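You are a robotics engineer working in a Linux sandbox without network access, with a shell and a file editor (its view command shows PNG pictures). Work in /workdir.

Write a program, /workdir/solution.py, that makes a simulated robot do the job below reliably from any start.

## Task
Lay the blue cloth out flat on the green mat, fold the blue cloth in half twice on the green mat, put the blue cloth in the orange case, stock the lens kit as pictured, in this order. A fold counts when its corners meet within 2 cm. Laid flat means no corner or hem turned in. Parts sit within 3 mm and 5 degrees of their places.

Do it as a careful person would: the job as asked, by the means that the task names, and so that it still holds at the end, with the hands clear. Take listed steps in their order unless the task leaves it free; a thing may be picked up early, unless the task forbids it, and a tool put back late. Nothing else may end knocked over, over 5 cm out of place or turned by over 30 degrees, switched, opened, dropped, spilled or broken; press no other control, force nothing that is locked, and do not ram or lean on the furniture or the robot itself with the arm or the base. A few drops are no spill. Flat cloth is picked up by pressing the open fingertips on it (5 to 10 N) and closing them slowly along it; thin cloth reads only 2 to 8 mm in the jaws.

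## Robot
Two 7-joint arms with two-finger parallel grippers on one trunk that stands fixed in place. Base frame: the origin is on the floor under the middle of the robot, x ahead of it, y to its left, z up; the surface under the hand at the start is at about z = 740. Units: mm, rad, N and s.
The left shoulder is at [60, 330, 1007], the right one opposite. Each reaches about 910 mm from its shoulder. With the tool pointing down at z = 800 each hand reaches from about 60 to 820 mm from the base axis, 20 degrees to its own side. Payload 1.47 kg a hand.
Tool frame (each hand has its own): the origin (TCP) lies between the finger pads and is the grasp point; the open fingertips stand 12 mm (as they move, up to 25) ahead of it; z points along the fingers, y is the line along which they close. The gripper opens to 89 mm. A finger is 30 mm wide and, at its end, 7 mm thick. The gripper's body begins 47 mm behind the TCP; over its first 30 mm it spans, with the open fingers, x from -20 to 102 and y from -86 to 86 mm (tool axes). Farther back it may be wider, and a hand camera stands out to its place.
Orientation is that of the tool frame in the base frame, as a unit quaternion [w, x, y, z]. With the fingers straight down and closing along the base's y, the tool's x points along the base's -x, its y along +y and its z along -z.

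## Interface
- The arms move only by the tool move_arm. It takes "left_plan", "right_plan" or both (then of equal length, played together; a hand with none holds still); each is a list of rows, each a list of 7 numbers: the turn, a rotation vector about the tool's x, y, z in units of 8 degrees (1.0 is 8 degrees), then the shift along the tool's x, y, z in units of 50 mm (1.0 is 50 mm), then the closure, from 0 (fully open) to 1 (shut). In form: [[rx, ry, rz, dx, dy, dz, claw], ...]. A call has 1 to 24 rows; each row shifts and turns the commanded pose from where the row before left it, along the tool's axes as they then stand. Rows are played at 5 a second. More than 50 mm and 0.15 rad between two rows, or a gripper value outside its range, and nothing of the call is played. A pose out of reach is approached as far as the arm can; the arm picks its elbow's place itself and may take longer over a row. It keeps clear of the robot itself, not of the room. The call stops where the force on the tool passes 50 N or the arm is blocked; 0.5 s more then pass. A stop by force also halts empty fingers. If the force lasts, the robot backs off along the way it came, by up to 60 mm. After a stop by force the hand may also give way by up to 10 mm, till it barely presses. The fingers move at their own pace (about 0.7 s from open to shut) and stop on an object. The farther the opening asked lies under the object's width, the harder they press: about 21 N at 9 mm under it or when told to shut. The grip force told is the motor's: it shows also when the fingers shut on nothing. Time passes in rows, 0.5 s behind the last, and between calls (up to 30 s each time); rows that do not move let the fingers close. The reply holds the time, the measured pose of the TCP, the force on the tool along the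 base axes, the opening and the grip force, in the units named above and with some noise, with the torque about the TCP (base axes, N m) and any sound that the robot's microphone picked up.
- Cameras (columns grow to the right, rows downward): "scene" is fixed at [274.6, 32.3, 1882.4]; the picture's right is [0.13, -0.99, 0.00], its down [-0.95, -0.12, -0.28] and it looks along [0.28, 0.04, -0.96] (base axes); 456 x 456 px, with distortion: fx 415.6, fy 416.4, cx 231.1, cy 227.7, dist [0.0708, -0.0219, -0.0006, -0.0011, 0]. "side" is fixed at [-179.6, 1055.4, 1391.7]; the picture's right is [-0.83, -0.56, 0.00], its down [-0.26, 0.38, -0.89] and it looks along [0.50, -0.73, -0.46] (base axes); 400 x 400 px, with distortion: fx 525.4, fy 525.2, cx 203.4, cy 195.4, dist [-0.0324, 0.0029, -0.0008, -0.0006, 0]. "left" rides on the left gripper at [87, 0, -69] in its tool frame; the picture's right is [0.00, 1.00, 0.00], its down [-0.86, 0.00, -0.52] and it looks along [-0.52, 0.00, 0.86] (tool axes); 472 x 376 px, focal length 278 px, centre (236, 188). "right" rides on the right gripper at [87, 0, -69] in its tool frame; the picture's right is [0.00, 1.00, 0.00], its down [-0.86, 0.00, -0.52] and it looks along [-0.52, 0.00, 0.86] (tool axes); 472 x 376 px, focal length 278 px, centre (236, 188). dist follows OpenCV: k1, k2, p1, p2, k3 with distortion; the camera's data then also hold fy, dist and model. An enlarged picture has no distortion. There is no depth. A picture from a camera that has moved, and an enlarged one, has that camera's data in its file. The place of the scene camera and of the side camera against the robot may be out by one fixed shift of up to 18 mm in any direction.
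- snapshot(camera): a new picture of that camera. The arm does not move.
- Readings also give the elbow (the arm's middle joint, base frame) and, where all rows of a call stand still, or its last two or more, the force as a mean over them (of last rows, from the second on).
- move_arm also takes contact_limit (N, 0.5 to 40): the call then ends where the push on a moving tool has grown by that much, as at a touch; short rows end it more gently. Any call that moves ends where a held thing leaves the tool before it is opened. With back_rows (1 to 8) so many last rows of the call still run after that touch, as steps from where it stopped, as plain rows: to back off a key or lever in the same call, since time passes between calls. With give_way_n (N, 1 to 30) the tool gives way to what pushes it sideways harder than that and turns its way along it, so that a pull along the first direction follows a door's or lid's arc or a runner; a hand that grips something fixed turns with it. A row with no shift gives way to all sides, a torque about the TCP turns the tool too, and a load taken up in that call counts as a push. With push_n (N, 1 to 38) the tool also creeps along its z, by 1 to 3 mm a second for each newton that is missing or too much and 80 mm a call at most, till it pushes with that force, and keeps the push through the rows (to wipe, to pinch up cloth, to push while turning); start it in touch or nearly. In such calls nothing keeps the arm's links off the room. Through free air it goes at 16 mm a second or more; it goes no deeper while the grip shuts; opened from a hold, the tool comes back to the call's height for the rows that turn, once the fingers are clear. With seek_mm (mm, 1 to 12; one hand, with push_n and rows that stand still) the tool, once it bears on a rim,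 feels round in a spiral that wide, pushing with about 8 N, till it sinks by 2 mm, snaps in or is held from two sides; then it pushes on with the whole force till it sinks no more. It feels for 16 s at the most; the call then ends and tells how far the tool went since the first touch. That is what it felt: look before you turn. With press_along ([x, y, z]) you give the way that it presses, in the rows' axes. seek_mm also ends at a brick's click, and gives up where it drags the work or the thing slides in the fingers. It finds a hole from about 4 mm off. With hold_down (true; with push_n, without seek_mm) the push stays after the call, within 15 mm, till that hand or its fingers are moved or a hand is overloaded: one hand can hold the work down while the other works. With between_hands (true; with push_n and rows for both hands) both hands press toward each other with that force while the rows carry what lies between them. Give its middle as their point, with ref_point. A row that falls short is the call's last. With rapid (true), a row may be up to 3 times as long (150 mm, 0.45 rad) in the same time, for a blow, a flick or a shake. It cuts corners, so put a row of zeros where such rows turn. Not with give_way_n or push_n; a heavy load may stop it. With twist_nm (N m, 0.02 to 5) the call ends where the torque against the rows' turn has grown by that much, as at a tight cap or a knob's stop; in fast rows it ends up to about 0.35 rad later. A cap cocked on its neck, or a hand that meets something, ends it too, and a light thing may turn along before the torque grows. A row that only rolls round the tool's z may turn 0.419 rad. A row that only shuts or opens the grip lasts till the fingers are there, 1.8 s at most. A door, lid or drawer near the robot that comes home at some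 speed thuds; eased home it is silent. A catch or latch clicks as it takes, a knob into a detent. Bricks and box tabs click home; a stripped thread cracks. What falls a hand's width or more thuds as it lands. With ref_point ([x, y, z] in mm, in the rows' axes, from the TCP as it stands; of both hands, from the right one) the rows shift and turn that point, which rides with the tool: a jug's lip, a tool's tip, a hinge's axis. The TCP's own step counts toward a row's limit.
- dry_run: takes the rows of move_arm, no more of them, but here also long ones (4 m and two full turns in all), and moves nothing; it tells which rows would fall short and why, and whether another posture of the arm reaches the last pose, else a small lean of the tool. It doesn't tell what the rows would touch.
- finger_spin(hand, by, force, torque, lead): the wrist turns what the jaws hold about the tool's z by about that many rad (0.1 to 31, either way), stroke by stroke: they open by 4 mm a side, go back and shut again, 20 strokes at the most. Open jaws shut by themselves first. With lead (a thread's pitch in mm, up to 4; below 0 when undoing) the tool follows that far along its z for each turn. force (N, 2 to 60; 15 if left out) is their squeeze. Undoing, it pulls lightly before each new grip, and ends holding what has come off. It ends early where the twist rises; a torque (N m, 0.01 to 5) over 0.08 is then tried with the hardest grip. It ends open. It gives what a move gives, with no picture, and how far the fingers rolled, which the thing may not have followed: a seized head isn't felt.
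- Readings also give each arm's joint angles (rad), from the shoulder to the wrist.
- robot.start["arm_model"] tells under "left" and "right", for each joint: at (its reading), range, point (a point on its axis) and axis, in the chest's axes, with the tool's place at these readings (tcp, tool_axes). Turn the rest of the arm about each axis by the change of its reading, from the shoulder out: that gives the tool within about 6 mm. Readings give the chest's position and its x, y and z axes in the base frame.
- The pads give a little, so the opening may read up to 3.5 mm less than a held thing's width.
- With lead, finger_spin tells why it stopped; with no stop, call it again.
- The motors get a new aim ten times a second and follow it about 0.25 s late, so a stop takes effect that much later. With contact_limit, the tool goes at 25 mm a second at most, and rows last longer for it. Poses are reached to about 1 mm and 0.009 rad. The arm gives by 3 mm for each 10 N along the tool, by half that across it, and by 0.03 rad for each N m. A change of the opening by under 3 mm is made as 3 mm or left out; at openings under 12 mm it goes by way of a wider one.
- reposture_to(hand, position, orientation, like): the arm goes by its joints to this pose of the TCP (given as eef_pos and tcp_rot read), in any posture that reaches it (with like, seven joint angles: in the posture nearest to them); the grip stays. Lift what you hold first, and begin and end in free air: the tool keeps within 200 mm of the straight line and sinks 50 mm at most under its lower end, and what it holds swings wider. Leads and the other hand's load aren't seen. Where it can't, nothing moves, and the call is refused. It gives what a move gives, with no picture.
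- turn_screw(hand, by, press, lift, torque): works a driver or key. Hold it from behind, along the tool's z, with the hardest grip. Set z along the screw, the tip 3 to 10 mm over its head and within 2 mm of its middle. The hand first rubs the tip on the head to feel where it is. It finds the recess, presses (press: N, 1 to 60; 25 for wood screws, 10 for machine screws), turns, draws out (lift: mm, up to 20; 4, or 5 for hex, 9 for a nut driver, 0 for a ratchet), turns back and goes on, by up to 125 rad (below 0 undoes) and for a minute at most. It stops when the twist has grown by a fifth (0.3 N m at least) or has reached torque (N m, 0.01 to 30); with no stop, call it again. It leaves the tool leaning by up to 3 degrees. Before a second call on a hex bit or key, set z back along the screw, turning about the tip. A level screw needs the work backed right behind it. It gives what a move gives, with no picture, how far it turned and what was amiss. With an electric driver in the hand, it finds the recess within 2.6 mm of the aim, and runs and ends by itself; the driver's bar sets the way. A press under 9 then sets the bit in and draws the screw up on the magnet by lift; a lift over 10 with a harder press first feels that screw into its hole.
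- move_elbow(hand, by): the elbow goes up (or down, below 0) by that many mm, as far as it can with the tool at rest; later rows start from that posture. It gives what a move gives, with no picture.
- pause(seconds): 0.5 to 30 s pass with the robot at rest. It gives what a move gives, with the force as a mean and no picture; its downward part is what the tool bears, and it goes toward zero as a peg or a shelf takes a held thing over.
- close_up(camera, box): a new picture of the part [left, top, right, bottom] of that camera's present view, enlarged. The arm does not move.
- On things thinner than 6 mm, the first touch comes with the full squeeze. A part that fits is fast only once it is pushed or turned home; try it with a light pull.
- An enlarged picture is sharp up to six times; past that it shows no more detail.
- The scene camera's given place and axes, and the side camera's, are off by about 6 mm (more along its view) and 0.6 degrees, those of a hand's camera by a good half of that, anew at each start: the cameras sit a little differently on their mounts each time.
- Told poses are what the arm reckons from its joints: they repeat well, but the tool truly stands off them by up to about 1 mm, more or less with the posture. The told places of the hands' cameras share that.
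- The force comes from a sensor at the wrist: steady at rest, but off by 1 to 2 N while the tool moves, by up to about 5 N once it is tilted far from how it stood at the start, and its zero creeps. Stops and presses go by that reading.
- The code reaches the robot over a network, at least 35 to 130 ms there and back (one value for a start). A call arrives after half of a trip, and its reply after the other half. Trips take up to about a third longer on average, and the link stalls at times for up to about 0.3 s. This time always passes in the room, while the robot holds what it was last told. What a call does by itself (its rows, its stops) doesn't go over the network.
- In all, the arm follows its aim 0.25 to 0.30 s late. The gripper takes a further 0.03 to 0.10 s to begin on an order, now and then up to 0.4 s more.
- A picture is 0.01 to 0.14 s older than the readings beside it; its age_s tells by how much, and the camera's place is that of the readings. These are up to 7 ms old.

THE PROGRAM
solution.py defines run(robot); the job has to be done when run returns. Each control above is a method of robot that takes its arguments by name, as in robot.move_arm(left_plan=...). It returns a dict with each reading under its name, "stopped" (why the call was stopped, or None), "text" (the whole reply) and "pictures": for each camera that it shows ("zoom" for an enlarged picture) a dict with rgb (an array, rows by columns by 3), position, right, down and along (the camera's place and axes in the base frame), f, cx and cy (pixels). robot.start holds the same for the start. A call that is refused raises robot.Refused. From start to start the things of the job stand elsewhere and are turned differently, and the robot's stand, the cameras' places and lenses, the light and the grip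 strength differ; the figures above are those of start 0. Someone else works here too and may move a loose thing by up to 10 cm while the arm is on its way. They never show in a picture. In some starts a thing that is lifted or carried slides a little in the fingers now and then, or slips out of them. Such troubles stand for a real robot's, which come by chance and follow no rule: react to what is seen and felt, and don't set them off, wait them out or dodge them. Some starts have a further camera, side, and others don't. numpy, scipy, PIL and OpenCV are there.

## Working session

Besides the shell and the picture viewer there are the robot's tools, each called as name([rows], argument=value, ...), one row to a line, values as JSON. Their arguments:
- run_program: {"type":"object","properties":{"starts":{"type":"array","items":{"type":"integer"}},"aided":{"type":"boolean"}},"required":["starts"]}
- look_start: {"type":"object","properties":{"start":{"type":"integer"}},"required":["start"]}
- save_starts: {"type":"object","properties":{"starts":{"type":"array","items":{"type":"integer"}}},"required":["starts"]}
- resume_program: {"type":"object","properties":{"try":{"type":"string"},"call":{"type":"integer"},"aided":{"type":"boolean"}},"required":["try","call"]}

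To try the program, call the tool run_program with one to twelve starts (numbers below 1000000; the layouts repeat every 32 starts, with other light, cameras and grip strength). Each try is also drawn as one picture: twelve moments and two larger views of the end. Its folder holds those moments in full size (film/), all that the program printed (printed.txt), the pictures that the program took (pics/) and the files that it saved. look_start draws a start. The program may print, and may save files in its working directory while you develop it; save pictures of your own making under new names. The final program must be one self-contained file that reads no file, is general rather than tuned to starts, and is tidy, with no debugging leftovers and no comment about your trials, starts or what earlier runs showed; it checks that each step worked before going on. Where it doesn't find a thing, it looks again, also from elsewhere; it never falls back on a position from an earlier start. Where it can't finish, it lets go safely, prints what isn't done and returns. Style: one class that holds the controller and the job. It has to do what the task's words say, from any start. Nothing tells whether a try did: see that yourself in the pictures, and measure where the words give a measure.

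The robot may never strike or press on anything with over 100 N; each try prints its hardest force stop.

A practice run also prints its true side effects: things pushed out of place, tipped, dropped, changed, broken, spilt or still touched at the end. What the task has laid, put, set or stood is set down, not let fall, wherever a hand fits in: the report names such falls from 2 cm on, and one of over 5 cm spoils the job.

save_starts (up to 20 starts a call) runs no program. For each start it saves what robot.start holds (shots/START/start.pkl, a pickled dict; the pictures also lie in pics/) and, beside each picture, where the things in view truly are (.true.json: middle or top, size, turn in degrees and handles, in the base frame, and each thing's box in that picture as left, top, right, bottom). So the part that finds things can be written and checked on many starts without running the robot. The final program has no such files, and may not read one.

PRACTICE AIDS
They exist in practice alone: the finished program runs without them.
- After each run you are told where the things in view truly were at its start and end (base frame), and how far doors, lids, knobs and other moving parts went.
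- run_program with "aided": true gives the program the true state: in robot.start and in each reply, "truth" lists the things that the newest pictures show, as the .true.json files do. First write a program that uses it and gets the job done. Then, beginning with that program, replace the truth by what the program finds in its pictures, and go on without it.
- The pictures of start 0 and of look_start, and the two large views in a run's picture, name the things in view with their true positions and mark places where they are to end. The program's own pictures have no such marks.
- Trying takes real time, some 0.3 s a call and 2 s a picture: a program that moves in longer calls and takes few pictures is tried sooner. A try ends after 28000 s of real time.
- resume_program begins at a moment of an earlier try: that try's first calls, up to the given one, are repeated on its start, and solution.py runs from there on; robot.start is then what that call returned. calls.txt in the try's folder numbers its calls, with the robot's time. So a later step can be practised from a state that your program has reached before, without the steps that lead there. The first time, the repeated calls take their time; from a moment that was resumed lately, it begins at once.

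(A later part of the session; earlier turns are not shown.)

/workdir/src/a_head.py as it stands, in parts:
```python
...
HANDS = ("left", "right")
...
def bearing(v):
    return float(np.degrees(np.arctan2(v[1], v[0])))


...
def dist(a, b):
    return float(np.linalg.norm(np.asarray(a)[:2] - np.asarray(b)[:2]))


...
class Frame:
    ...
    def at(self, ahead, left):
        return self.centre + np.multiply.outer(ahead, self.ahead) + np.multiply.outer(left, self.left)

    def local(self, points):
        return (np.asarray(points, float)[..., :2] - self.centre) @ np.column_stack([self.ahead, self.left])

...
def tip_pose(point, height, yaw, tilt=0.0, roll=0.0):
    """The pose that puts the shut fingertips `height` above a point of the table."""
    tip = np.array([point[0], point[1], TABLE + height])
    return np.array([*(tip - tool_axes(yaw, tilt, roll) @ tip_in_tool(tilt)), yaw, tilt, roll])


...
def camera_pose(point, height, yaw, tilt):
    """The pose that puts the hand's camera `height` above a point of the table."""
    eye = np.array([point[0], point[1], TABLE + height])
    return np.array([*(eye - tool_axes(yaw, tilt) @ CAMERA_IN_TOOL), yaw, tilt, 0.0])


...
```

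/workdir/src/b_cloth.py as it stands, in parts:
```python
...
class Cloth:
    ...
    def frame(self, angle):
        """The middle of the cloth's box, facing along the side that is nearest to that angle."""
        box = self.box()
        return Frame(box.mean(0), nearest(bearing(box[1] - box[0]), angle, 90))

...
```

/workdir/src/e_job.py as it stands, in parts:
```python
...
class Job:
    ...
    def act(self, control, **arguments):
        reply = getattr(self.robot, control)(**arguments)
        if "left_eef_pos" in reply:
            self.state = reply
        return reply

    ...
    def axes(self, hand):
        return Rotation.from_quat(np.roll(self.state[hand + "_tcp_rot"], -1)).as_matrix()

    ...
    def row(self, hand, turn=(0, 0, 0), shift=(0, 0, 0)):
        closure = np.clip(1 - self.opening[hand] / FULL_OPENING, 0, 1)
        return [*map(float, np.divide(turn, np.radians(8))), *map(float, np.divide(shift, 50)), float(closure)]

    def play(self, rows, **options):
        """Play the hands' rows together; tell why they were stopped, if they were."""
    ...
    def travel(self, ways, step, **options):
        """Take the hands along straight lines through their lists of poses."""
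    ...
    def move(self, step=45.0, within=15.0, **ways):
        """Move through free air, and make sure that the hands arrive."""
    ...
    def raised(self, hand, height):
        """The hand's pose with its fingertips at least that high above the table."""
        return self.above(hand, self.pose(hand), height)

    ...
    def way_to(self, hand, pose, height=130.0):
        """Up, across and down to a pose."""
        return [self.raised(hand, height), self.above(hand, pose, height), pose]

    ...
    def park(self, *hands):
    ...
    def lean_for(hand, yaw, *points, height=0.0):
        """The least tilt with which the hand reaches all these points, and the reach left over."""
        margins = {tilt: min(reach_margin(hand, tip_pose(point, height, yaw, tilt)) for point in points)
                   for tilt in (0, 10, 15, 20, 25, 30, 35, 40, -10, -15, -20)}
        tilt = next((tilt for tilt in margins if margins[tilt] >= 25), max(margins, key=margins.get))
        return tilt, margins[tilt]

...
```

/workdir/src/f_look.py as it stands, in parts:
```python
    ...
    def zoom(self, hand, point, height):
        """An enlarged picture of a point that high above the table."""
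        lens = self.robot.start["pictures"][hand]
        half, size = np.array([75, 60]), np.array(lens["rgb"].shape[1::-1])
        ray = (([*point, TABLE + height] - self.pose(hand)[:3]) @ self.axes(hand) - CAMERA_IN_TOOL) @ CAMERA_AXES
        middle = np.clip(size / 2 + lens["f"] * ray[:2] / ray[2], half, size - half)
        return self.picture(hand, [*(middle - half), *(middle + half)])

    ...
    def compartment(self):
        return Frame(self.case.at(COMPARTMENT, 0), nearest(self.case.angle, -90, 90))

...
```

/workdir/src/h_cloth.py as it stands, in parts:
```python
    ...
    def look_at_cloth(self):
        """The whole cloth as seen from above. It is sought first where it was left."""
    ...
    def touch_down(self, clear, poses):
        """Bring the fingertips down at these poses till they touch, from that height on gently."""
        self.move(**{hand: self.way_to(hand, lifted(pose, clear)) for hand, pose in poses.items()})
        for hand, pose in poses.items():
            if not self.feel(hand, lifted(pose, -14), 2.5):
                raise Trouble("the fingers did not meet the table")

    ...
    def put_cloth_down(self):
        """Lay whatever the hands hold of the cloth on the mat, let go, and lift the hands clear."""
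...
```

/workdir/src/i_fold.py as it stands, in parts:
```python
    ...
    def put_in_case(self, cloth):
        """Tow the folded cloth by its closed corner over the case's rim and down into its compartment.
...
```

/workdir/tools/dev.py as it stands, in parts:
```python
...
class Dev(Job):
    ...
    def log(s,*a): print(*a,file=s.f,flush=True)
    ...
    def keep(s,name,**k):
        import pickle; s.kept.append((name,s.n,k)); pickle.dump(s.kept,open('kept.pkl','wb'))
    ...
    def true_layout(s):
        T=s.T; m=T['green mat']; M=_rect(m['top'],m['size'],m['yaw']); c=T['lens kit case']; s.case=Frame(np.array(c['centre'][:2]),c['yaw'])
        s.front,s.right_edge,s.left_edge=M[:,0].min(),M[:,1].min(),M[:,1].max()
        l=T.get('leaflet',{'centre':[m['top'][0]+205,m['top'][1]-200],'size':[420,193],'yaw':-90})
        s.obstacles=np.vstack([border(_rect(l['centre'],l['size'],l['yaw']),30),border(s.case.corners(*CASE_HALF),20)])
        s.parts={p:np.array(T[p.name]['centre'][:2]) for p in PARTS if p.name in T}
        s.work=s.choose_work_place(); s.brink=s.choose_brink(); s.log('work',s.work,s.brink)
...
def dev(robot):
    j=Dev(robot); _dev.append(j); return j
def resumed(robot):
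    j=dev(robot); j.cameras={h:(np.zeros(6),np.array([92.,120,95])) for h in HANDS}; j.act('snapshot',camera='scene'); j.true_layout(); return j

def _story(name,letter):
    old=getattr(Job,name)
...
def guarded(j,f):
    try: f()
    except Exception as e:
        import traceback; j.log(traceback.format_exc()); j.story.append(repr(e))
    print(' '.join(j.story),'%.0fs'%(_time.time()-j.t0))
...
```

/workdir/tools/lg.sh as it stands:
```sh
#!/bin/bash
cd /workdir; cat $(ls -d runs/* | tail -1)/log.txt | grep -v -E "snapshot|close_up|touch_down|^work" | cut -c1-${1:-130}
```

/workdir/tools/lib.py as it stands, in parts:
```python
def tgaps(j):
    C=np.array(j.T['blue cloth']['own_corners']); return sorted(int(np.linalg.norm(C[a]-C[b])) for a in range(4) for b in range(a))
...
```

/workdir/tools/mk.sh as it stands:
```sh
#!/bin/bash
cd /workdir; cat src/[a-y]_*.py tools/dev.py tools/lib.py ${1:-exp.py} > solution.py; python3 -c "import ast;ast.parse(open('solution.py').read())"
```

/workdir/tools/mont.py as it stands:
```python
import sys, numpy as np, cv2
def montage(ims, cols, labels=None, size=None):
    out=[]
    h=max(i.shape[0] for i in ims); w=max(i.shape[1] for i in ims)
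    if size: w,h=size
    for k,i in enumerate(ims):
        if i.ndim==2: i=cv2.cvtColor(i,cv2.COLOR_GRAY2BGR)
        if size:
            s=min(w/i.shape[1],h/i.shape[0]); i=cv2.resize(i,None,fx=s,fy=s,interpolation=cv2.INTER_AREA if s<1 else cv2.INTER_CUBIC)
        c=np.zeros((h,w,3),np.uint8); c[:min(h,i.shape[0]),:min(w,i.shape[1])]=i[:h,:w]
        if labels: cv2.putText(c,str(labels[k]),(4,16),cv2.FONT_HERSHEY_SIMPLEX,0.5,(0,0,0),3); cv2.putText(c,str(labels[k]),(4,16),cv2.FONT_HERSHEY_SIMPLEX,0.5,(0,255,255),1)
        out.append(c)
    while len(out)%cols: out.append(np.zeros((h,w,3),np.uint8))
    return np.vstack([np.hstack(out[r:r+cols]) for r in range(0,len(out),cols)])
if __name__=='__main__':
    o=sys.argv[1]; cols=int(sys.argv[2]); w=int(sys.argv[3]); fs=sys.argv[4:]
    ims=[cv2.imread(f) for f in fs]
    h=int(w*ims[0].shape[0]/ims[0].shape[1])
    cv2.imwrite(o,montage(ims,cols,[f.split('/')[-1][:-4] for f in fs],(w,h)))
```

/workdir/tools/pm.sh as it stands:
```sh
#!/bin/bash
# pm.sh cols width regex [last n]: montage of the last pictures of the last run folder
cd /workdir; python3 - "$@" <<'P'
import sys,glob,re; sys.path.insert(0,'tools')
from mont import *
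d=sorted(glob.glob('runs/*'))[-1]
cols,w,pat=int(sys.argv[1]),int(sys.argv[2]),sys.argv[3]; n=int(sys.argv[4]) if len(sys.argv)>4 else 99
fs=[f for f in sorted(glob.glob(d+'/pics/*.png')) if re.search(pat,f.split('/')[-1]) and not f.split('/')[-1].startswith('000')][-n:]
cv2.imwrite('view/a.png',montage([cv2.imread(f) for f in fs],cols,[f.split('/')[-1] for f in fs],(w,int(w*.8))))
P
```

```bash
cd /workdir; cat > exp.py <<'E'
def corners(j,F,name):
    j.act('snapshot',camera='scene'); C=np.array(j.T['blue cloth']['own_corners']); L=np.c_[F.local(C),C[:,2]-740]
    j.log('##',name,np.round(L).astype(int).tolist(),'max',tgaps(j)[-1]); j.story.append('%s%d'%(name[0],tgaps(j)[-1])); return L
def peek(j,F,name,base=0):
    c=F.at(-68,68); out=[]
    for eye,h in ((F.at(-68,68),190),(F.at(-150,150),150)):
        yaw=F.angle-45
        tilt=22+np.degrees(np.arctan2(dist(eye,c),h))
        j.opening['right']=89
        j.move(right=j.way_to('right',camera_pose(eye,h,yaw,tilt)))
        v=j.zoom('right',c,base+5); out.append(v)
    j.keep(name,views=out,truth=j.T['blue cloth'],F=F)
def nudge(j,F,at,by,push,base=0):
    j.opening['right']=0; p=F.at(*at); yaw=F.angle+45
    tilt=j.lean_for('right',yaw,p)[0]
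    j.touch_down(30,{'right':tip_pose(p,base,yaw,tilt)})
    d=F.at(*by)-F.centre; n=5
    j.play({'right':[j.row('right')]*3+[j.row('right',shift=[*d/n,0]@j.axes('right'))]*n+[j.row('right')]*2},push_n=push)
    j.move(right=j.raised('right',100))
def run(robot):
    j=resumed(robot); j.cloth_place=np.array(j.T['blue cloth']['centre'][:2]); j.spine_side=-104
    def f():
        cl=j.look_at_cloth(); F=cl.frame(-16); corners(j,F,'before'); j.park('left'); peek(j,F,'mat')
        j.put_in_case(cl); j.put_cloth_down(); cl=j.look_at_cloth(); F=cl.frame(j.compartment().angle+90); L=corners(j,F,'towed'); peek(j,F,'case',4)
        for push in (2,5):
            d=(L[[2,3]].mean(0)-L[[0,1]].mean(0))[:2]
            nudge(j,F,(-35,35),d,push,4); L=corners(j,F,'nudged by %s'%d.round()); peek(j,F,'nudged',4)
    guarded(j,f)
E
tools/mk.sh
```

```text
(no output)
```

resume_program(try="077_start3", call=174, aided=true)

```text
start 3: the program ran to its end; ended at 400 s after 8 calls; force stops 0; side effects: none; picture: runs/086_start3/film.png
truly, at the start (base frame, mm): blue cloth middle [603.0, 183.0, 760.0], its own corners [[572.0, 281.0, 741.0], [543.0, 202.0, 748.0], [561.0, 60.0, 741.0], [706.0, 171.0, 741.0]], 28% lying open; green mat top [675.0, 5.0, 740.0], turned 90.0 degrees; orange case top [629.0, -233.0, 744.0], turned -76.0 degrees; lens kit case middle [620.0, -196.0, 754.0], turned 104.0 degrees; lens fluid bottle middle [422.0, -195.0, 778.0], turned -108.0 degrees; swab tube middle [456.0, -56.0, 781.0], turned 177.0 degrees; tissue pot middle [485.0, -434.0, 763.0], turned 15.0 degrees; pen torch middle [434.0, -254.0, 772.0], turned -166.0 degrees; pocket microscope middle [389.0, -382.0, 764.0], turned 64.0 degrees; leaflet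 middle [871.0, -247.0, 873.0], turned -88.0 degrees
truly, at the end (base frame, mm): blue cloth middle [460.0, 186.0, 743.0], its own corners [[415.0, 276.0, 743.0], [413.0, 269.0, 746.0], [412.0, 272.0, 741.0], [413.0, 271.0, 742.0]], 27% lying open; green mat top [675.0, 5.0, 740.0], turned 90.0 degrees; orange case top [629.0, -233.0, 744.0], turned -76.0 degrees; lens kit case middle [620.0, -196.0, 754.0], turned 104.0 degrees; lens fluid bottle middle [459.0, -338.0, 778.0], turned -154.0 degrees; swab tube middle [629.0, -417.0, 781.0], turned 173.0 degrees; tissue pot middle [485.0, -434.0, 763.0], turned 15.0 degrees; pen torch middle [411.0, -278.0, 772.0], turned -168.0 degrees; pocket microscope middle [389.0, -382.0, 764.0], turned 64.0 degrees
e [[7]] b7 Trouble('the right hand did not get to [391. 315. 833.]') 13s
```

```bash
cd /workdir; python3 - <<'P'
s=open('exp.py').read()
s=s.replace("""    c=F.at(-68,68); out=[]
    for eye,h in ((F.at(-68,68),190),(F.at(-150,150),150)):
        yaw=F.angle-45
""","""    c=F.at(-68,68); out=[]; hand='right' if base else 'left'
    for eye,h in ((F.at(-68,68),200),(F.at(-150,150) if hand=='left' else F.at(-170,100),170)):
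        yaw=F.angle if dist(eye,c)<1 else bearing(c-eye)
""").replace("j.opening['right']=89\n        j.move(right=j.way_to('right',camera_pose(eye,h,yaw,tilt)))\n        v=j.zoom('right',c,base+5); out.append(v)","j.opening[hand]=89\n        j.travel({hand:j.way_to(hand,camera_pose(eye,h,yaw,tilt))},45)\n        v=j.zoom(hand,c,base+5); out.append(v)").replace("j.park('left'); peek(j,F,'mat')","peek(j,F,'mat')")
open('exp.py','w').write(s)
P
tools/mk.sh
```

```text
(no output)
```

resume_program(try="077_start3", call=174, aided=true)

```text
start 3: the program ran to its end; ended at 395 s after 7 calls; force stops 0; side effects: none; picture: runs/087_start3/film.png
truly, at the start (base frame, mm): blue cloth middle [603.0, 183.0, 760.0], its own corners [[572.0, 281.0, 741.0], [543.0, 202.0, 748.0], [561.0, 60.0, 741.0], [706.0, 171.0, 741.0]], 28% lying open; green mat top [675.0, 5.0, 740.0], turned 90.0 degrees; orange case top [629.0, -233.0, 744.0], turned -76.0 degrees; lens kit case middle [620.0, -196.0, 754.0], turned 104.0 degrees; lens fluid bottle middle [422.0, -195.0, 778.0], turned -108.0 degrees; swab tube middle [456.0, -56.0, 781.0], turned 177.0 degrees; tissue pot middle [485.0, -434.0, 763.0], turned 15.0 degrees; pen torch middle [434.0, -254.0, 772.0], turned -166.0 degrees; pocket microscope middle [389.0, -382.0, 764.0], turned 64.0 degrees; leaflet middle [871.0, -247.0, 873.0], turned -88.0 degrees
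truly, at the end (base frame, mm): blue cloth middle [460.0, 186.0, 743.0], its own corners [[415.0, 276.0, 743.0], [413.0, 269.0, 746.0], [412.0, 272.0, 741.0], [413.0, 271.0, 742.0]], 27% lying open; green mat top [675.0, 5.0, 740.0], turned 90.0 degrees; orange case top [629.0, -233.0, 744.0], turned -76.0 degrees; lens kit case middle [620.0, -196.0, 754.0], turned 104.0 degrees; lens fluid bottle middle [459.0, -338.0, 778.0], turned -154.0 degrees; swab tube middle [629.0, -417.0, 781.0], turned 173.0 degrees; tissue pot middle [485.0, -434.0, 763.0], turned 15.0 degrees; pen torch middle [411.0, -278.0, 772.0], turned -168.0 degrees; pocket microscope middle [389.0, -382.0, 764.0], turned 64.0 degrees
e [[7]] b7 KeyError('left') 8s
```

```bash
cd /workdir; tools/lg.sh 170 | sed -E 's/ q\[[^]]*\]//g' | grep -E "##|nudge|^[0-9]+ t[0-9]+  " ; tools/pm.sh 4 400 zoom
```

```text
## take_easy_posture
## LOOK open 0.27 gaps [1, 4, 5, 5, 5, 7] sides [148.0, 148.0] gap 5 area 0.24 [2] top 12.0
## corners [[-72, 76, 3], [-72, 69, 6], [-74, 71, 1], [-73, 71, 2]] Frame(centre=array([463.1, 182.9]), angle=-16.222852982193317) case [-444.1  -60.6]
## before [[-72, 76, 3], [-72, 69, 6], [-74, 71, 1], [-73, 71, 2]] max 7
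7 t395  L[361, 284, 77, -16, 22, 0] F[1, 0, 1] w88.8 
```

View /workdir/view/a.png

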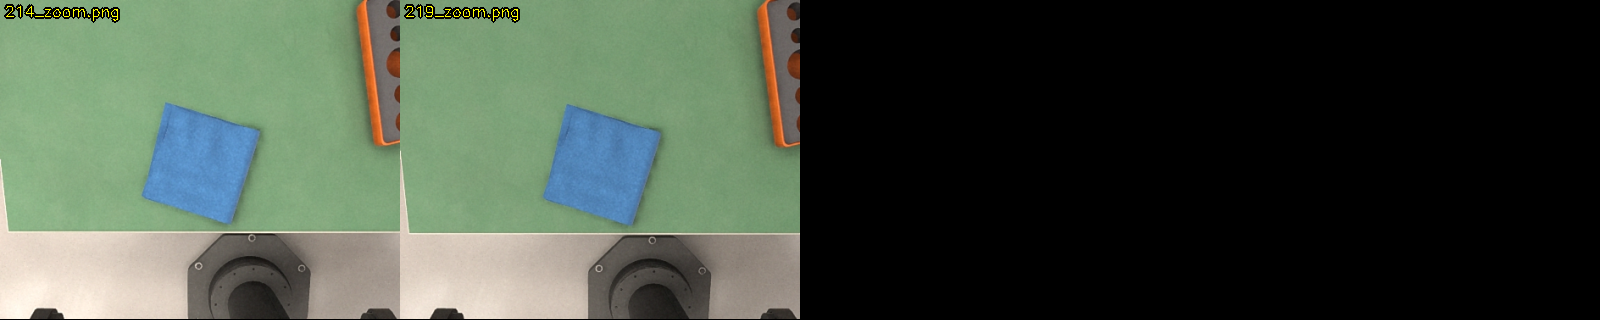

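```bash
cd /workdir; python3 - <<'P'
s=open('tools/dev.py').read()
s=s.replace("j.act('snapshot',camera='scene'); j.true_layout(); return j","""j.act('snapshot',camera='scene'); j.true_layout()
    for h in HANDS: robot.start.setdefault('pictures',{}).setdefault(h,j.act('snapshot',camera=h)['pictures'][h])
    return j""")
open('tools/dev.py','w').write(s)
P
tools/mk.sh
```

```text
(no output)
```

resume_program(try="077_start3", call=174, aided=true)

```text
start 3: the program ran to its end; ended at 401 s after 14 calls; force stops 0; side effects: none; picture: runs/088_start3/film.png
truly, at the start (base frame, mm): blue cloth middle [603.0, 183.0, 760.0], its own corners [[572.0, 281.0, 741.0], [543.0, 202.0, 748.0], [561.0, 60.0, 741.0], [706.0, 171.0, 741.0]], 28% lying open; green mat top [675.0, 5.0, 740.0], turned 90.0 degrees; orange case top [629.0, -233.0, 744.0], turned -76.0 degrees; lens kit case middle [620.0, -196.0, 754.0], turned 104.0 degrees; lens fluid bottle middle [422.0, -195.0, 778.0], turned -108.0 degrees; swab tube middle [456.0, -56.0, 781.0], turned 177.0 degrees; tissue pot middle [485.0, -434.0, 763.0], turned 15.0 degrees; pen torch middle [434.0, -254.0, 772.0], turned -166.0 degrees; pocket microscope middle [389.0, -382.0, 764.0], turned 64.0 degrees; leaflet middle [871.0, -247.0, 873.0], turned -88.0 degrees
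truly, at the end (base frame, mm): blue cloth middle [460.0, 186.0, 743.0], its own corners [[415.0, 276.0, 743.0], [413.0, 269.0, 746.0], [412.0, 272.0, 741.0], [413.0, 271.0, 742.0]], 27% lying open; green mat top [675.0, 5.0, 740.0], turned 90.0 degrees; orange case top [629.0, -233.0, 744.0], turned -76.0 degrees; lens kit case middle [620.0, -196.0, 754.0], turned 104.0 degrees; lens fluid bottle middle [459.0, -338.0, 778.0], turned -154.0 degrees; swab tube middle [629.0, -417.0, 781.0], turned 173.0 degrees; tissue pot middle [485.0, -434.0, 763.0], turned 15.0 degrees; pen torch middle [411.0, -278.0, 772.0], turned -168.0 degrees; pocket microscope middle [389.0, -382.0, 764.0], turned 64.0 degrees
e [[7]] b7 PicklingError("Can't pickle <class '<run_path>.View'>: import of module '<run_path>' failed") 16s
```

```bash
cd /workdir; tools/lg.sh 170 | sed -E 's/ q\[[^]]*\]//g' | grep -E "##|nudge|^[0-9]+ t[0-9]+  " ; tools/pm.sh 4 400 zoom 10
```

```text
## take_easy_posture
## LOOK open 0.27 gaps [1, 4, 5, 5, 5, 7] sides [148.0, 147.0] gap 5 area 0.24 [2] top 12.0
## corners [[-73, 75, 3], [-73, 68, 6], [-74, 71, 1], [-73, 70, 2]] Frame(centre=array([463.3, 183. ]), angle=-16.442895156932806) case [-444.2  -60.3]
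## before [[-73, 75, 3], [-73, 68, 6], [-74, 71, 1], [-73, 70, 2]] max 7
9 t395  L[361, 285, 76, -16, 22, 0] F[1, 0, 0] w88.8 
12 t399  L[374, 349, 35, -62, 56, 0] F[1, -1, 0] w88.8 
```

View /workdir/view/a.png

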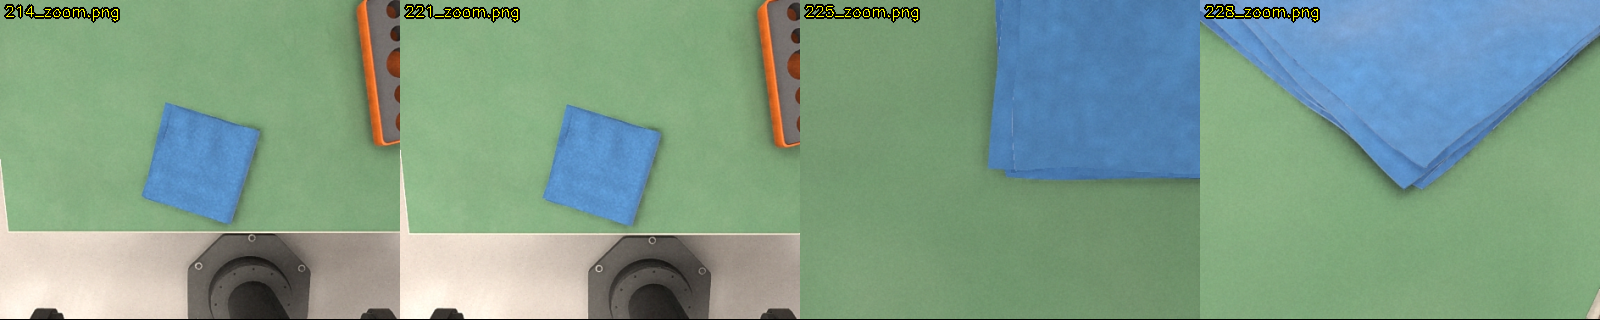

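```bash
cd /workdir; sed -i 's/out.append(v)/out.append(v.__dict__)/; s/truth=j.T\[.blue cloth.\],F=F)/truth=j.T["blue cloth"],F=(F.centre,F.angle))/' exp.py; tools/mk.sh
```

```text
(no output)
```

resume_program(try="077_start3", call=174, aided=true)

```text
start 3: the program ran to its end; ended at 483 s after 60 calls; force stops 0; side effects: none; picture: runs/089_start3/film.png
truly, at the start (base frame, mm): blue cloth middle [603.0, 183.0, 760.0], its own corners [[572.0, 281.0, 741.0], [543.0, 202.0, 748.0], [561.0, 60.0, 741.0], [706.0, 171.0, 741.0]], 28% lying open; green mat top [675.0, 5.0, 740.0], turned 90.0 degrees; orange case top [629.0, -233.0, 744.0], turned -76.0 degrees; lens kit case middle [620.0, -196.0, 754.0], turned 104.0 degrees; lens fluid bottle middle [422.0, -195.0, 778.0], turned -108.0 degrees; swab tube middle [456.0, -56.0, 781.0], turned 177.0 degrees; tissue pot middle [485.0, -434.0, 763.0], turned 15.0 degrees; pen torch middle [434.0, -254.0, 772.0], turned -166.0 degrees; pocket microscope middle [389.0, -382.0, 764.0], turned 64.0 degrees; leaflet middle [871.0, -247.0, 873.0], turned -88.0 degrees
truly, at the end (base frame, mm): blue cloth middle [620.0, -238.0, 748.0], its own corners [[537.0, -184.0, 748.0], [537.0, -194.0, 750.0], [534.0, -187.0, 745.0], [536.0, -187.0, 746.0]], 25% lying open; green mat top [675.0, 5.0, 740.0], turned 90.0 degrees; orange case top [629.0, -233.0, 744.0], turned -76.0 degrees; lens kit case middle [620.0, -196.0, 754.0], turned 104.0 degrees; lens fluid bottle middle [459.0, -338.0, 778.0], turned -154.0 degrees; swab tube middle [629.0, -417.0, 781.0], turned 173.0 degrees; tissue pot middle [485.0, -434.0, 763.0], turned 15.0 degrees; pen torch middle [411.0, -278.0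, 772.0], turned -168.0 degrees; pocket microscope middle [389.0, -382.0, 764.0], turned 64.0 degrees; leaflet middle [871.0, -247.0, 873.0], turned -88.0 degrees
e [[7]] b7 C [[12]] t12 n10 n10 170s
```

```bash
cd /workdir; tools/lg.sh 170 | sed -E 's/ q\[[^]]*\]//g' | grep -E "##|nudge|^[0-9]+ t[0-9]+  " ; tools/pm.sh 4 400 zoom 8
```

```text
## take_easy_posture
## LOOK open 0.27 gaps [1, 4, 5, 5, 5, 7] sides [148.0, 148.0] gap 5 area 0.24 [2] top 12.0
## corners [[-72, 76, 3], [-72, 69, 6], [-74, 71, 1], [-73, 71, 2]] Frame(centre=array([463.2, 182.9]), angle=-16.280531057770318) case [-444.   -60.5]
## before [[-72, 76, 3], [-72, 69, 6], [-74, 71, 1], [-73, 71, 2]] max 7
9 t395  L[361, 285, 76, -16, 22, 0] F[1, 0, 0] w88.8 
12 t400  L[373, 348, 35, -61, 56, 0] F[1, -1, 0] w88.8 
## put_in_case
## LOOK open 0.25 gaps [2, 4, 5, 10, 12, 12] sides [148.0, 149.0] gap 11 area 0.24 [2] top 23.0
## corners [[-72, 76, 8], [-71, 64, 10], [-76, 74, 5], [-74, 73, 6]] Frame(centre=array([ 624.9, -241.2]), angle=13.670408445370072) case [ 6.6 -6.2]
## towed [[-72, 76, 8], [-71, 64, 10], [-76, 74, 5], [-74, 73, 6]] max 12
33 t442  R[488, -204, 76, 14, 22, 0] F[0, -1, 1] w88.8 
36 t447  R[455, -185, 34, -4, 54, 0] F[0, 0, 1] w88.8 
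41 t457  R[579, -213, 6, 59, 0, 0] F[0, -1, 3] w0.0 
## nudged by [-3.  3.] [[-72, 76, 8], [-73, 66, 10], [-76, 74, 5], [-74, 73, 6]] max 10
44 t461  R[487, -205, 76, 14, 22, 0] F[0, 0, 0] w88.8 
47 t465  R[455, -186, 34, -4, 54, 0] F[0, -1, 0] w88.8 
52 t475  R[581, -215, 6, 59, 0, 0] F[1, -1, 5] w0.0 
## nudged by [-2.  2.] [[-72, 76, 8], [-74, 67, 10], [-76, 74, 5], [-74, 74, 6]] max 10
55 t478  R[488, -205, 77, 14, 22, 0] F[0, 0, 1] w88.8 
58 t482  R[454, -185, 35, -4, 54, 0] F[0, 0, 1] w88.8 
```

View /workdir/view/a.png

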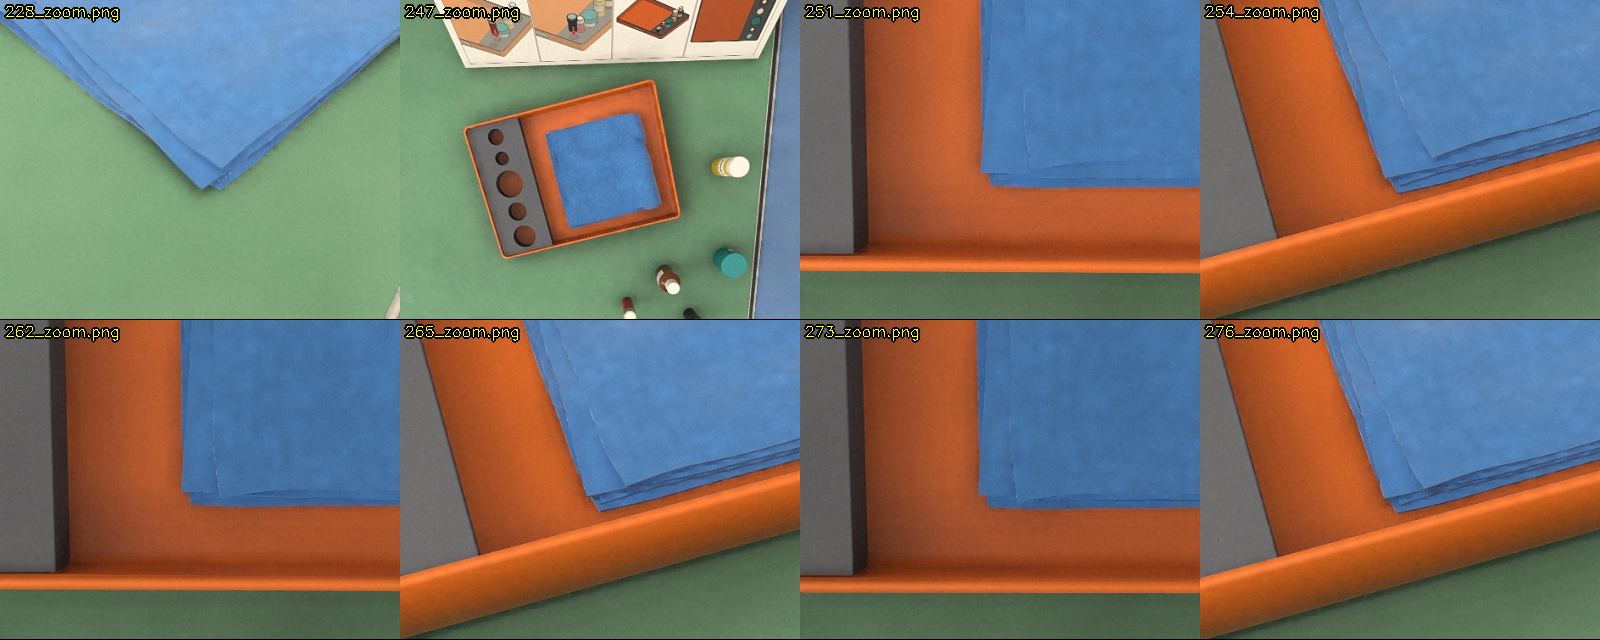

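```bash
cd /workdir; for s in 083_start0 083_start1 085_start2; do awk '/## put_in_case/{f=1} f' runs/$s/log.txt | sed -E 's/ q\[[^]]*\]//g' | cut -c1-150 | head -18; done; diff <(sed -n '/def put_in_case/,/def lies_on_mat/p' runs/083_start0/solution.py) <(sed -n '/def put_in_case/,/def lies_on_mat/p' solution.py); python3 - <<'P'
import sys,glob; sys.path.insert(0,'tools')
from mont import *
fs=[]
for s in ('083_start0','083_start1'): fs+=[f for f in sorted(glob.glob('runs/%s/v*look*.jpg'%s))][-4:]
ims=[]
for f in fs:
    im=cv2.imread(f); h,w=im.shape[:2]; ims.append(im[h//2-200:h//2+200,w//2-200:w//2+200])
cv2.imwrite('view/a.png',montage(ims,4,[f[9:] for f in fs],(400,400)))
P
```

```text
## put_in_case
122 t309 move<park<put_in_case L[401, 480, 294, 20, 0, 0] F[0, 0, 0] w88.7 
123 t313 move<put_in_case<pack_cloth R[484, 110, 130, 28, 0, 0] F[0, -1, 0] w88.7 
125 snapshot [[416, 232, 741], [419, 230, 745], [422, 226, 741], [425, 222, 742]] 0.27 754.0
126 t316 move<touch_down<pinch R[507, 60, 25, 27, 0, 4] F[0, 0, 0] w54.9 
127 t318 feel<touch_down<pinch R[507, 59, 0, 28, 0, 4] F[0, -1, 1] w54.9 stopped in row 4 (right hand): the force on the tool changed by as much as wa
128 t322 pinch<scoop<put_in_case R[496, 83, 2, 27, 0, 4] F[0, -4, 6] w1.9 
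129 t323 move<pinch<scoop R[493, 84, 20, 28, 0, 4] F[0, -1, -1] w1.9 
130 t329 move<put_in_case<pack_cloth R[605, -111, 81, 33, 0, 0] F[0, -1, 0] w1.9 
131 t332 move<put_in_case<pack_cloth R[672, -185, 15, 37, 0, 0] F[-1, 0, 0] w1.9 
132 t333 set_jaws<slip_off<put_in_case R[672, -186, 15, 37, 0, 0] F[0, -1, 0] w23.9 
133 t334 move<slip_off<put_in_case R[672, -186, 60, 37, 0, 0] F[0, -1, 0] w23.9 
134 t336 move<put_cloth_down<pack_cloth R[672, -186, 130, 37, 0, 0] F[0, -1, 0] w23.9 
135 t339 move<look_down<look_at_cloth R[565, -130, 458, 0, 19, 0] F[0, -1, 0] w88.7 
137 close_up [[581, -43, 746], [583, -46, 750], [565, -44, 746], [571, -45, 748]] 0.27 767.0
## LOOK open 0.27 gaps [5, 6, 10, 12, 16, 18] sides [158.0, 150.0] gap 23 area 0.25 [2] top 27.0
## corners [[-64, 75, 6], [-61, 72, 10], [-79, 71, 6], [-73, 71, 8]] Frame(centre=array([ 631.6, -127. ]), angle=-9.366881587981155) case [-3.7  3.6]
## put_in_case
243 t629 move<park<put_in_case L[400, 481, 296, 20, 0, 0] F[0, -1, 1] w88.4 
244 t633 move<put_in_case<pack_cloth R[531, 149, 129, 27, 0, 0] F[0, 0, 0] w88.9 
246 snapshot [[471, 267, 742], [475, 261, 741], [476, 258, 741], [473, 266, 747]] 0.26 759.0
247 t636 move<touch_down<pinch R[560, 93, 24, 27, 0, 4] F[0, -1, 0] w54.9 
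248 t638 feel<touch_down<pinch R[560, 92, 0, 27, 0, 4] F[1, 0, 1] w54.9 stopped in row 4 (right hand): the force on the tool changed by as much as was
249 t642 pinch<scoop<put_in_case R[550, 117, 2, 27, 0, 4] F[2, 0, 5] w3.1 
250 t643 move<pinch<scoop R[548, 117, 21, 27, 0, 4] F[0, 0, 0] w2.9 
251 t648 move<put_in_case<pack_cloth R[564, -106, 79, 12, 0, 0] F[0, -1, 0] w2.9 
252 t653 move<put_in_case<pack_cloth R[743, -217, 13, 52, 0, 0] F[0, 0, 1] w3.1 
253 t655 set_jaws<slip_off<put_in_case R[743, -217, 13, 52, 0, 0] F[0, 0, 0] w23.9 
254 t656 move<slip_off<put_in_case R[742, -218, 57, 52, 0, 0] F[0, 0, 0] w23.9 
255 t657 move<put_cloth_down<pack_cloth R[742, -218, 130, 52, 0, 0] F[1, -1, -1] w23.9 
Traceback (most recent call last):
  File "solution.py", line 1605, in guarded
    try: f()
         ~^^
  File "solution.py", line 1679, in f
## put_in_case
213 t475 move<park<put_in_case L[400, 481, 296, 20, 0, 0] F[0, 0, 0] w88.4 
214 t479 move<put_in_case<pack_cloth R[529, 123, 130, 28, 4, 0] F[0, 0, 0] w88.7 
216 snapshot [[473, 233, 741], [470, 223, 740], [469, 240, 746], [459, 235, 742]] 0.26 760.0
217 t482 move<touch_down<pinch R[562, 69, 26, 28, 4, 4] F[0, 0, 0] w54.7 
218 t484 feel<touch_down<pinch R[560, 70, 0, 28, 4, 4] F[0, -1, 1] w54.7 stopped in row 5 (right hand): the force on the tool changed by as much as wa
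219 t487 pinch<scoop<put_in_case R[549, 93, 2, 28, 4, 4] F[2, -2, 7] w2.7 
220 t488 move<pinch<scoop R[548, 93, 21, 28, 4, 4] F[0, 0, -1] w2.7 
221 t494 move<put_in_case<pack_cloth R[674, -95, 80, 34, 4, 0] F[0, 0, 0] w2.7 
222 t497 move<put_in_case<pack_cloth R[746, -183, 14, 37, 4, 0] F[0, 0, 1] w2.7 
223 t498 set_jaws<slip_off<put_in_case R[745, -183, 13, 37, 4, 0] F[0, 0, 0] w24.1 
224 t499 move<slip_off<put_in_case R[743, -185, 58, 37, 4, 0] F[0, 0, 0] w24.1 
225 t501 move<put_cloth_down<pack_cloth R[743, -185, 131, 37, 4, 0] F[0, 0, 0] w24.1 
226 t504 move<look_down<look_at_cloth R[624, -133, 458, 0, 21, 0] F[0, 0, 0] w88.7 
228 close_up [[624, -72, 746], [618, -80, 745], [619, -70, 763], [617, -73, 765]] 0.26 765.0
## LOOK open 0.26 gaps [4, 10, 17, 20, 20, 21] sides [150.0, 157.0] gap 13 area 0.25 [2] top 25.0
## corners [[-65, 70, 6], [-71, 62, 5], [-70, 72, 23], [-72, 69, 25]] Frame(centre=array([ 693.1, -137.4]), angle=3.7097821292398976) case [10.4 -8.6]
```

View /workdir/view/a.png

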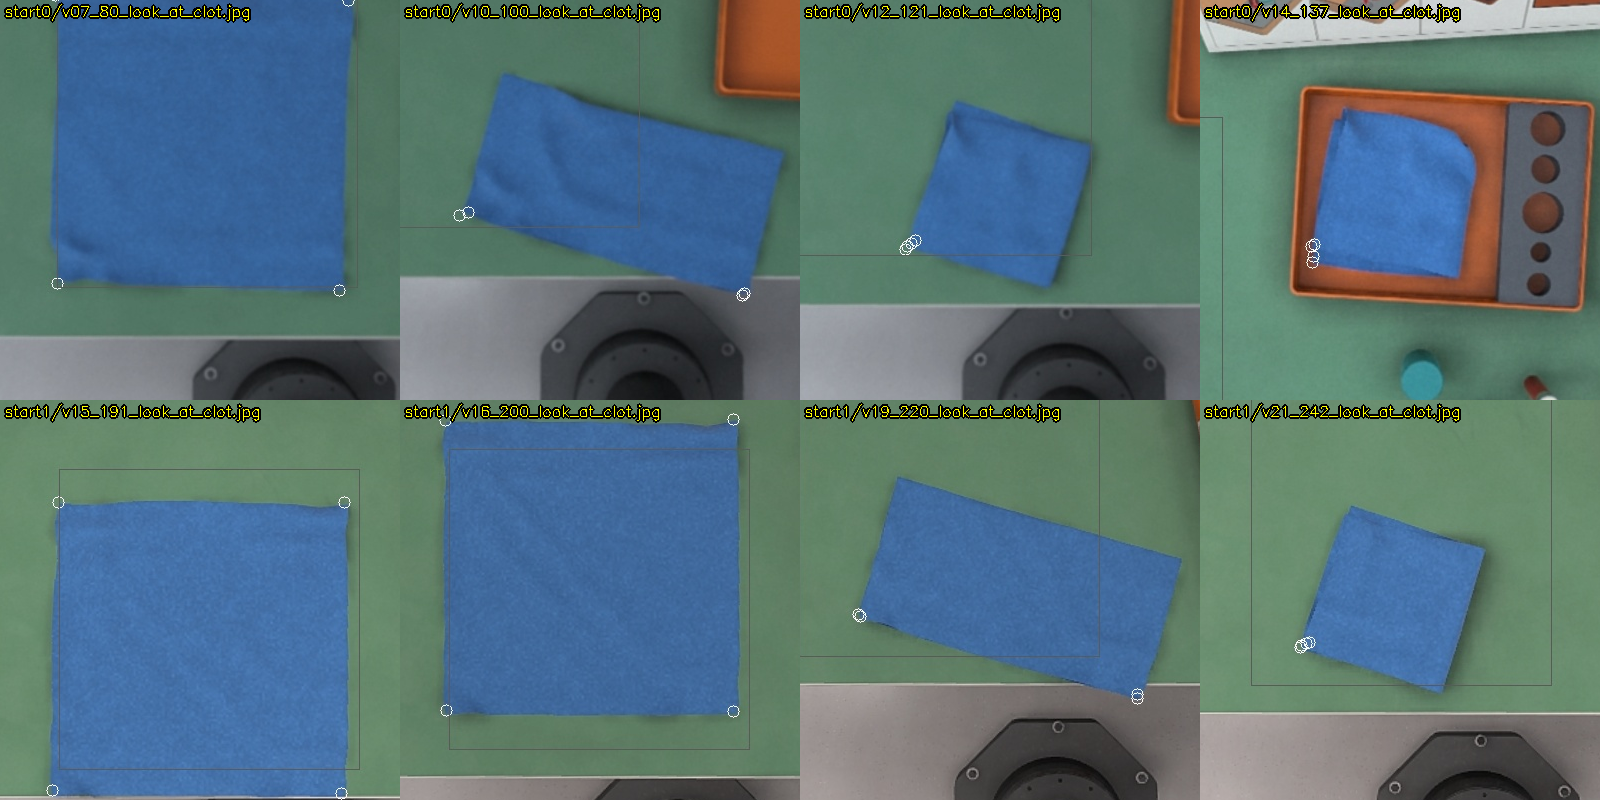

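```bash
cd /workdir; for f in runs/07[5-9]*/log.txt runs/08*/log.txt; do awk -v F=$f '/## put_in_case/{f=1} f&&/pinch<scoop<put_in/{print F,$0; f=0}' $f; done | sed -E 's/ q\[[^]]*\]//g' | cut -c1-150;  awk '/## put_in_case/{f=1} f' runs/089_start3/log.txt | sed -E 's/ q\[[^]]*\]//g' | cut -c1-150 | head -14
```

```text
runs/076_start14/log.txt 13 t347 pinch<scoop<put_in_case R[487, 84, 2, 28, 0, 4] F[1, -2, 6] w2.4 
runs/077_start10/log.txt 225 t505 pinch<scoop<put_in_case R[493, 89, 2, 29, 0, 4] F[1, -2, 6] w2.5 
runs/077_start24/log.txt 180 t397 pinch<scoop<put_in_case R[443, 90, 2, 29, 0, 4] F[0, -3, 6] w2.5 
runs/077_start27/log.txt 167 t377 pinch<scoop<put_in_case R[441, 87, 2, 28, 0, 4] F[2, -3, 6] w2.1 
runs/077_start3/log.txt 181 t401 pinch<scoop<put_in_case R[493, 129, 2, 29, 0, 4] F[1, -2, 6] w2.0 
runs/077_start5/log.txt 199 t470 pinch<scoop<put_in_case R[433, 95, 2, 26, 1, 4] F[0, -2, 8] w2.9 
runs/079_start27/log.txt 11 t380 pinch<scoop<put_in_case R[444, 92, 2, 28, 0, 4] F[2, -2, 6] w2.3 
runs/080_start3/log.txt 11 t404 pinch<scoop<put_in_case R[496, 126, 2, 28, 0, 4] F[1, -3, 7] w2.0 
runs/083_start0/log.txt 128 t322 pinch<scoop<put_in_case R[496, 83, 2, 27, 0, 4] F[0, -4, 6] w1.9 
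runs/083_start1/log.txt 249 t642 pinch<scoop<put_in_case R[550, 117, 2, 27, 0, 4] F[2, 0, 5] w3.1 
runs/085_start13/log.txt 196 t465 pinch<scoop<put_in_case R[449, 82, 2, 28, 0, 4] F[1, -3, 7] w4.8 
runs/085_start2/log.txt 219 t487 pinch<scoop<put_in_case R[549, 93, 2, 28, 4, 4] F[2, -2, 7] w2.7 
runs/089_start3/log.txt 21 t417 pinch<scoop<put_in_case R[494, 127, 1, 29, 0, 4] F[1, -2, 7] w2.3 
## put_in_case
15 t405 move<park<put_in_case L[401, 481, 294, 20, 0, 0] F[1, -1, 0] w88.8 
16 t409 move<put_in_case R[476, 158, 130, 29, 0, 0] F[0, 0, 1] w88.8 
18 snapshot [[415, 276, 743], [413, 269, 746], [412, 272, 741], [413, 271, 742]] 0.27 752.0
19 t412 move<touch_down<pinch R[507, 104, 26, 29, 0, 4] F[0, 0, 1] w54.8 
20 t414 feel<touch_down<pinch R[507, 103, -1, 29, 0, 4] F[0, -1, 2] w54.8 stopped in row 5 (right hand): the force on the tool changed by as much as w
21 t417 pinch<scoop<put_in_case R[494, 127, 1, 29, 0, 4] F[1, -2, 7] w2.3 
22 t418 move<pinch<scoop R[493, 128, 20, 29, 0, 4] F[0, 0, 0] w2.3 
23 t424 move<put_in_case R[481, -102, 80, 4, 0, 0] F[0, 0, 0] w2.3 
24 t430 move<put_in_case R[661, -256, 70, 54, 0, 0] F[0, 0, 0] w2.3 
25 t431 move<put_in_case R[687, -275, 14, 54, 0, 0] F[0, 0, 1] w2.3 
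26 t432 set_jaws<slip_off<put_in_case R[687, -275, 14, 54, 0, 0] F[0, -1, 0] w23.8 
27 t434 move<slip_off<put_in_case R[687, -275, 59, 54, 0, 0] F[0, 0, 0] w23.8 
28 t435 move<put_cloth_down R[687, -275, 131, 54, 0, 0] F[0, -1, 1] w23.8 
```

```bash
cd /workdir; python3 - <<'P'
import sys,glob,re; sys.path.insert(0,'tools')
from mont import *
ims=[];L=[]
for s,a in (('2',112),('4',128),('8',128),('13',97)):
    fs=[f for f in sorted(glob.glob('runs/085_start%s/v*look*.jpg'%s)) if int(f.split('_')[2])>=a][:7]
    for f in fs:
        im=cv2.imread(f); h,w=im.shape[:2]; ims.append(im[h//2-240:h//2+240,w//2-240:w//2+240]); L.append(f[14:].replace('_look_at_clot.jpg',''))
    for k in range(7-len(fs)): ims.append(np.zeros((9,9,3),np.uint8)); L.append('')
cv2.imwrite('view/a.png',montage(ims,7,L,(280,280)))
P
for s in 2 4 8 13; do cat runs/085_start$s/printed.txt | cut -c1-300; done
```

```text
e e m m m 26 D d1 l361/2 A s388/2/2 a42 A s261/2/2 a75 79 T 86 g 98 A s259/2/2 84 g 98 g 99 F [8] G [[18]] C [[21]] t504 970s
e e m m m 22 D d1 l374/2 ! 44 D d3 l353/2 A s345/2/2 a41 A s247/8/2 a70 73 T 76 g 95 A s256/2/2 85 g 98 g 98 T 79 g 80 A s282/10/2 TimeoutError() 1056s
e e m m m 20 D d2 l249/3 30 D d2 l316/2 A s321/2/2 a43 A s236/2/2 a78 81 T 86 g 98 A s270/2/2 87 g 98 T e 83 g 98 A s268/2/2 TimeoutError() 1057s
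e e m m 23 D d1 l360/2 A s380/2/2 a41 A s235/2/2 a71 76 T 83 g 97 A s274/2/10 86 g 98 F [13] G e [[61]] C [[36]] t484 1046s
```

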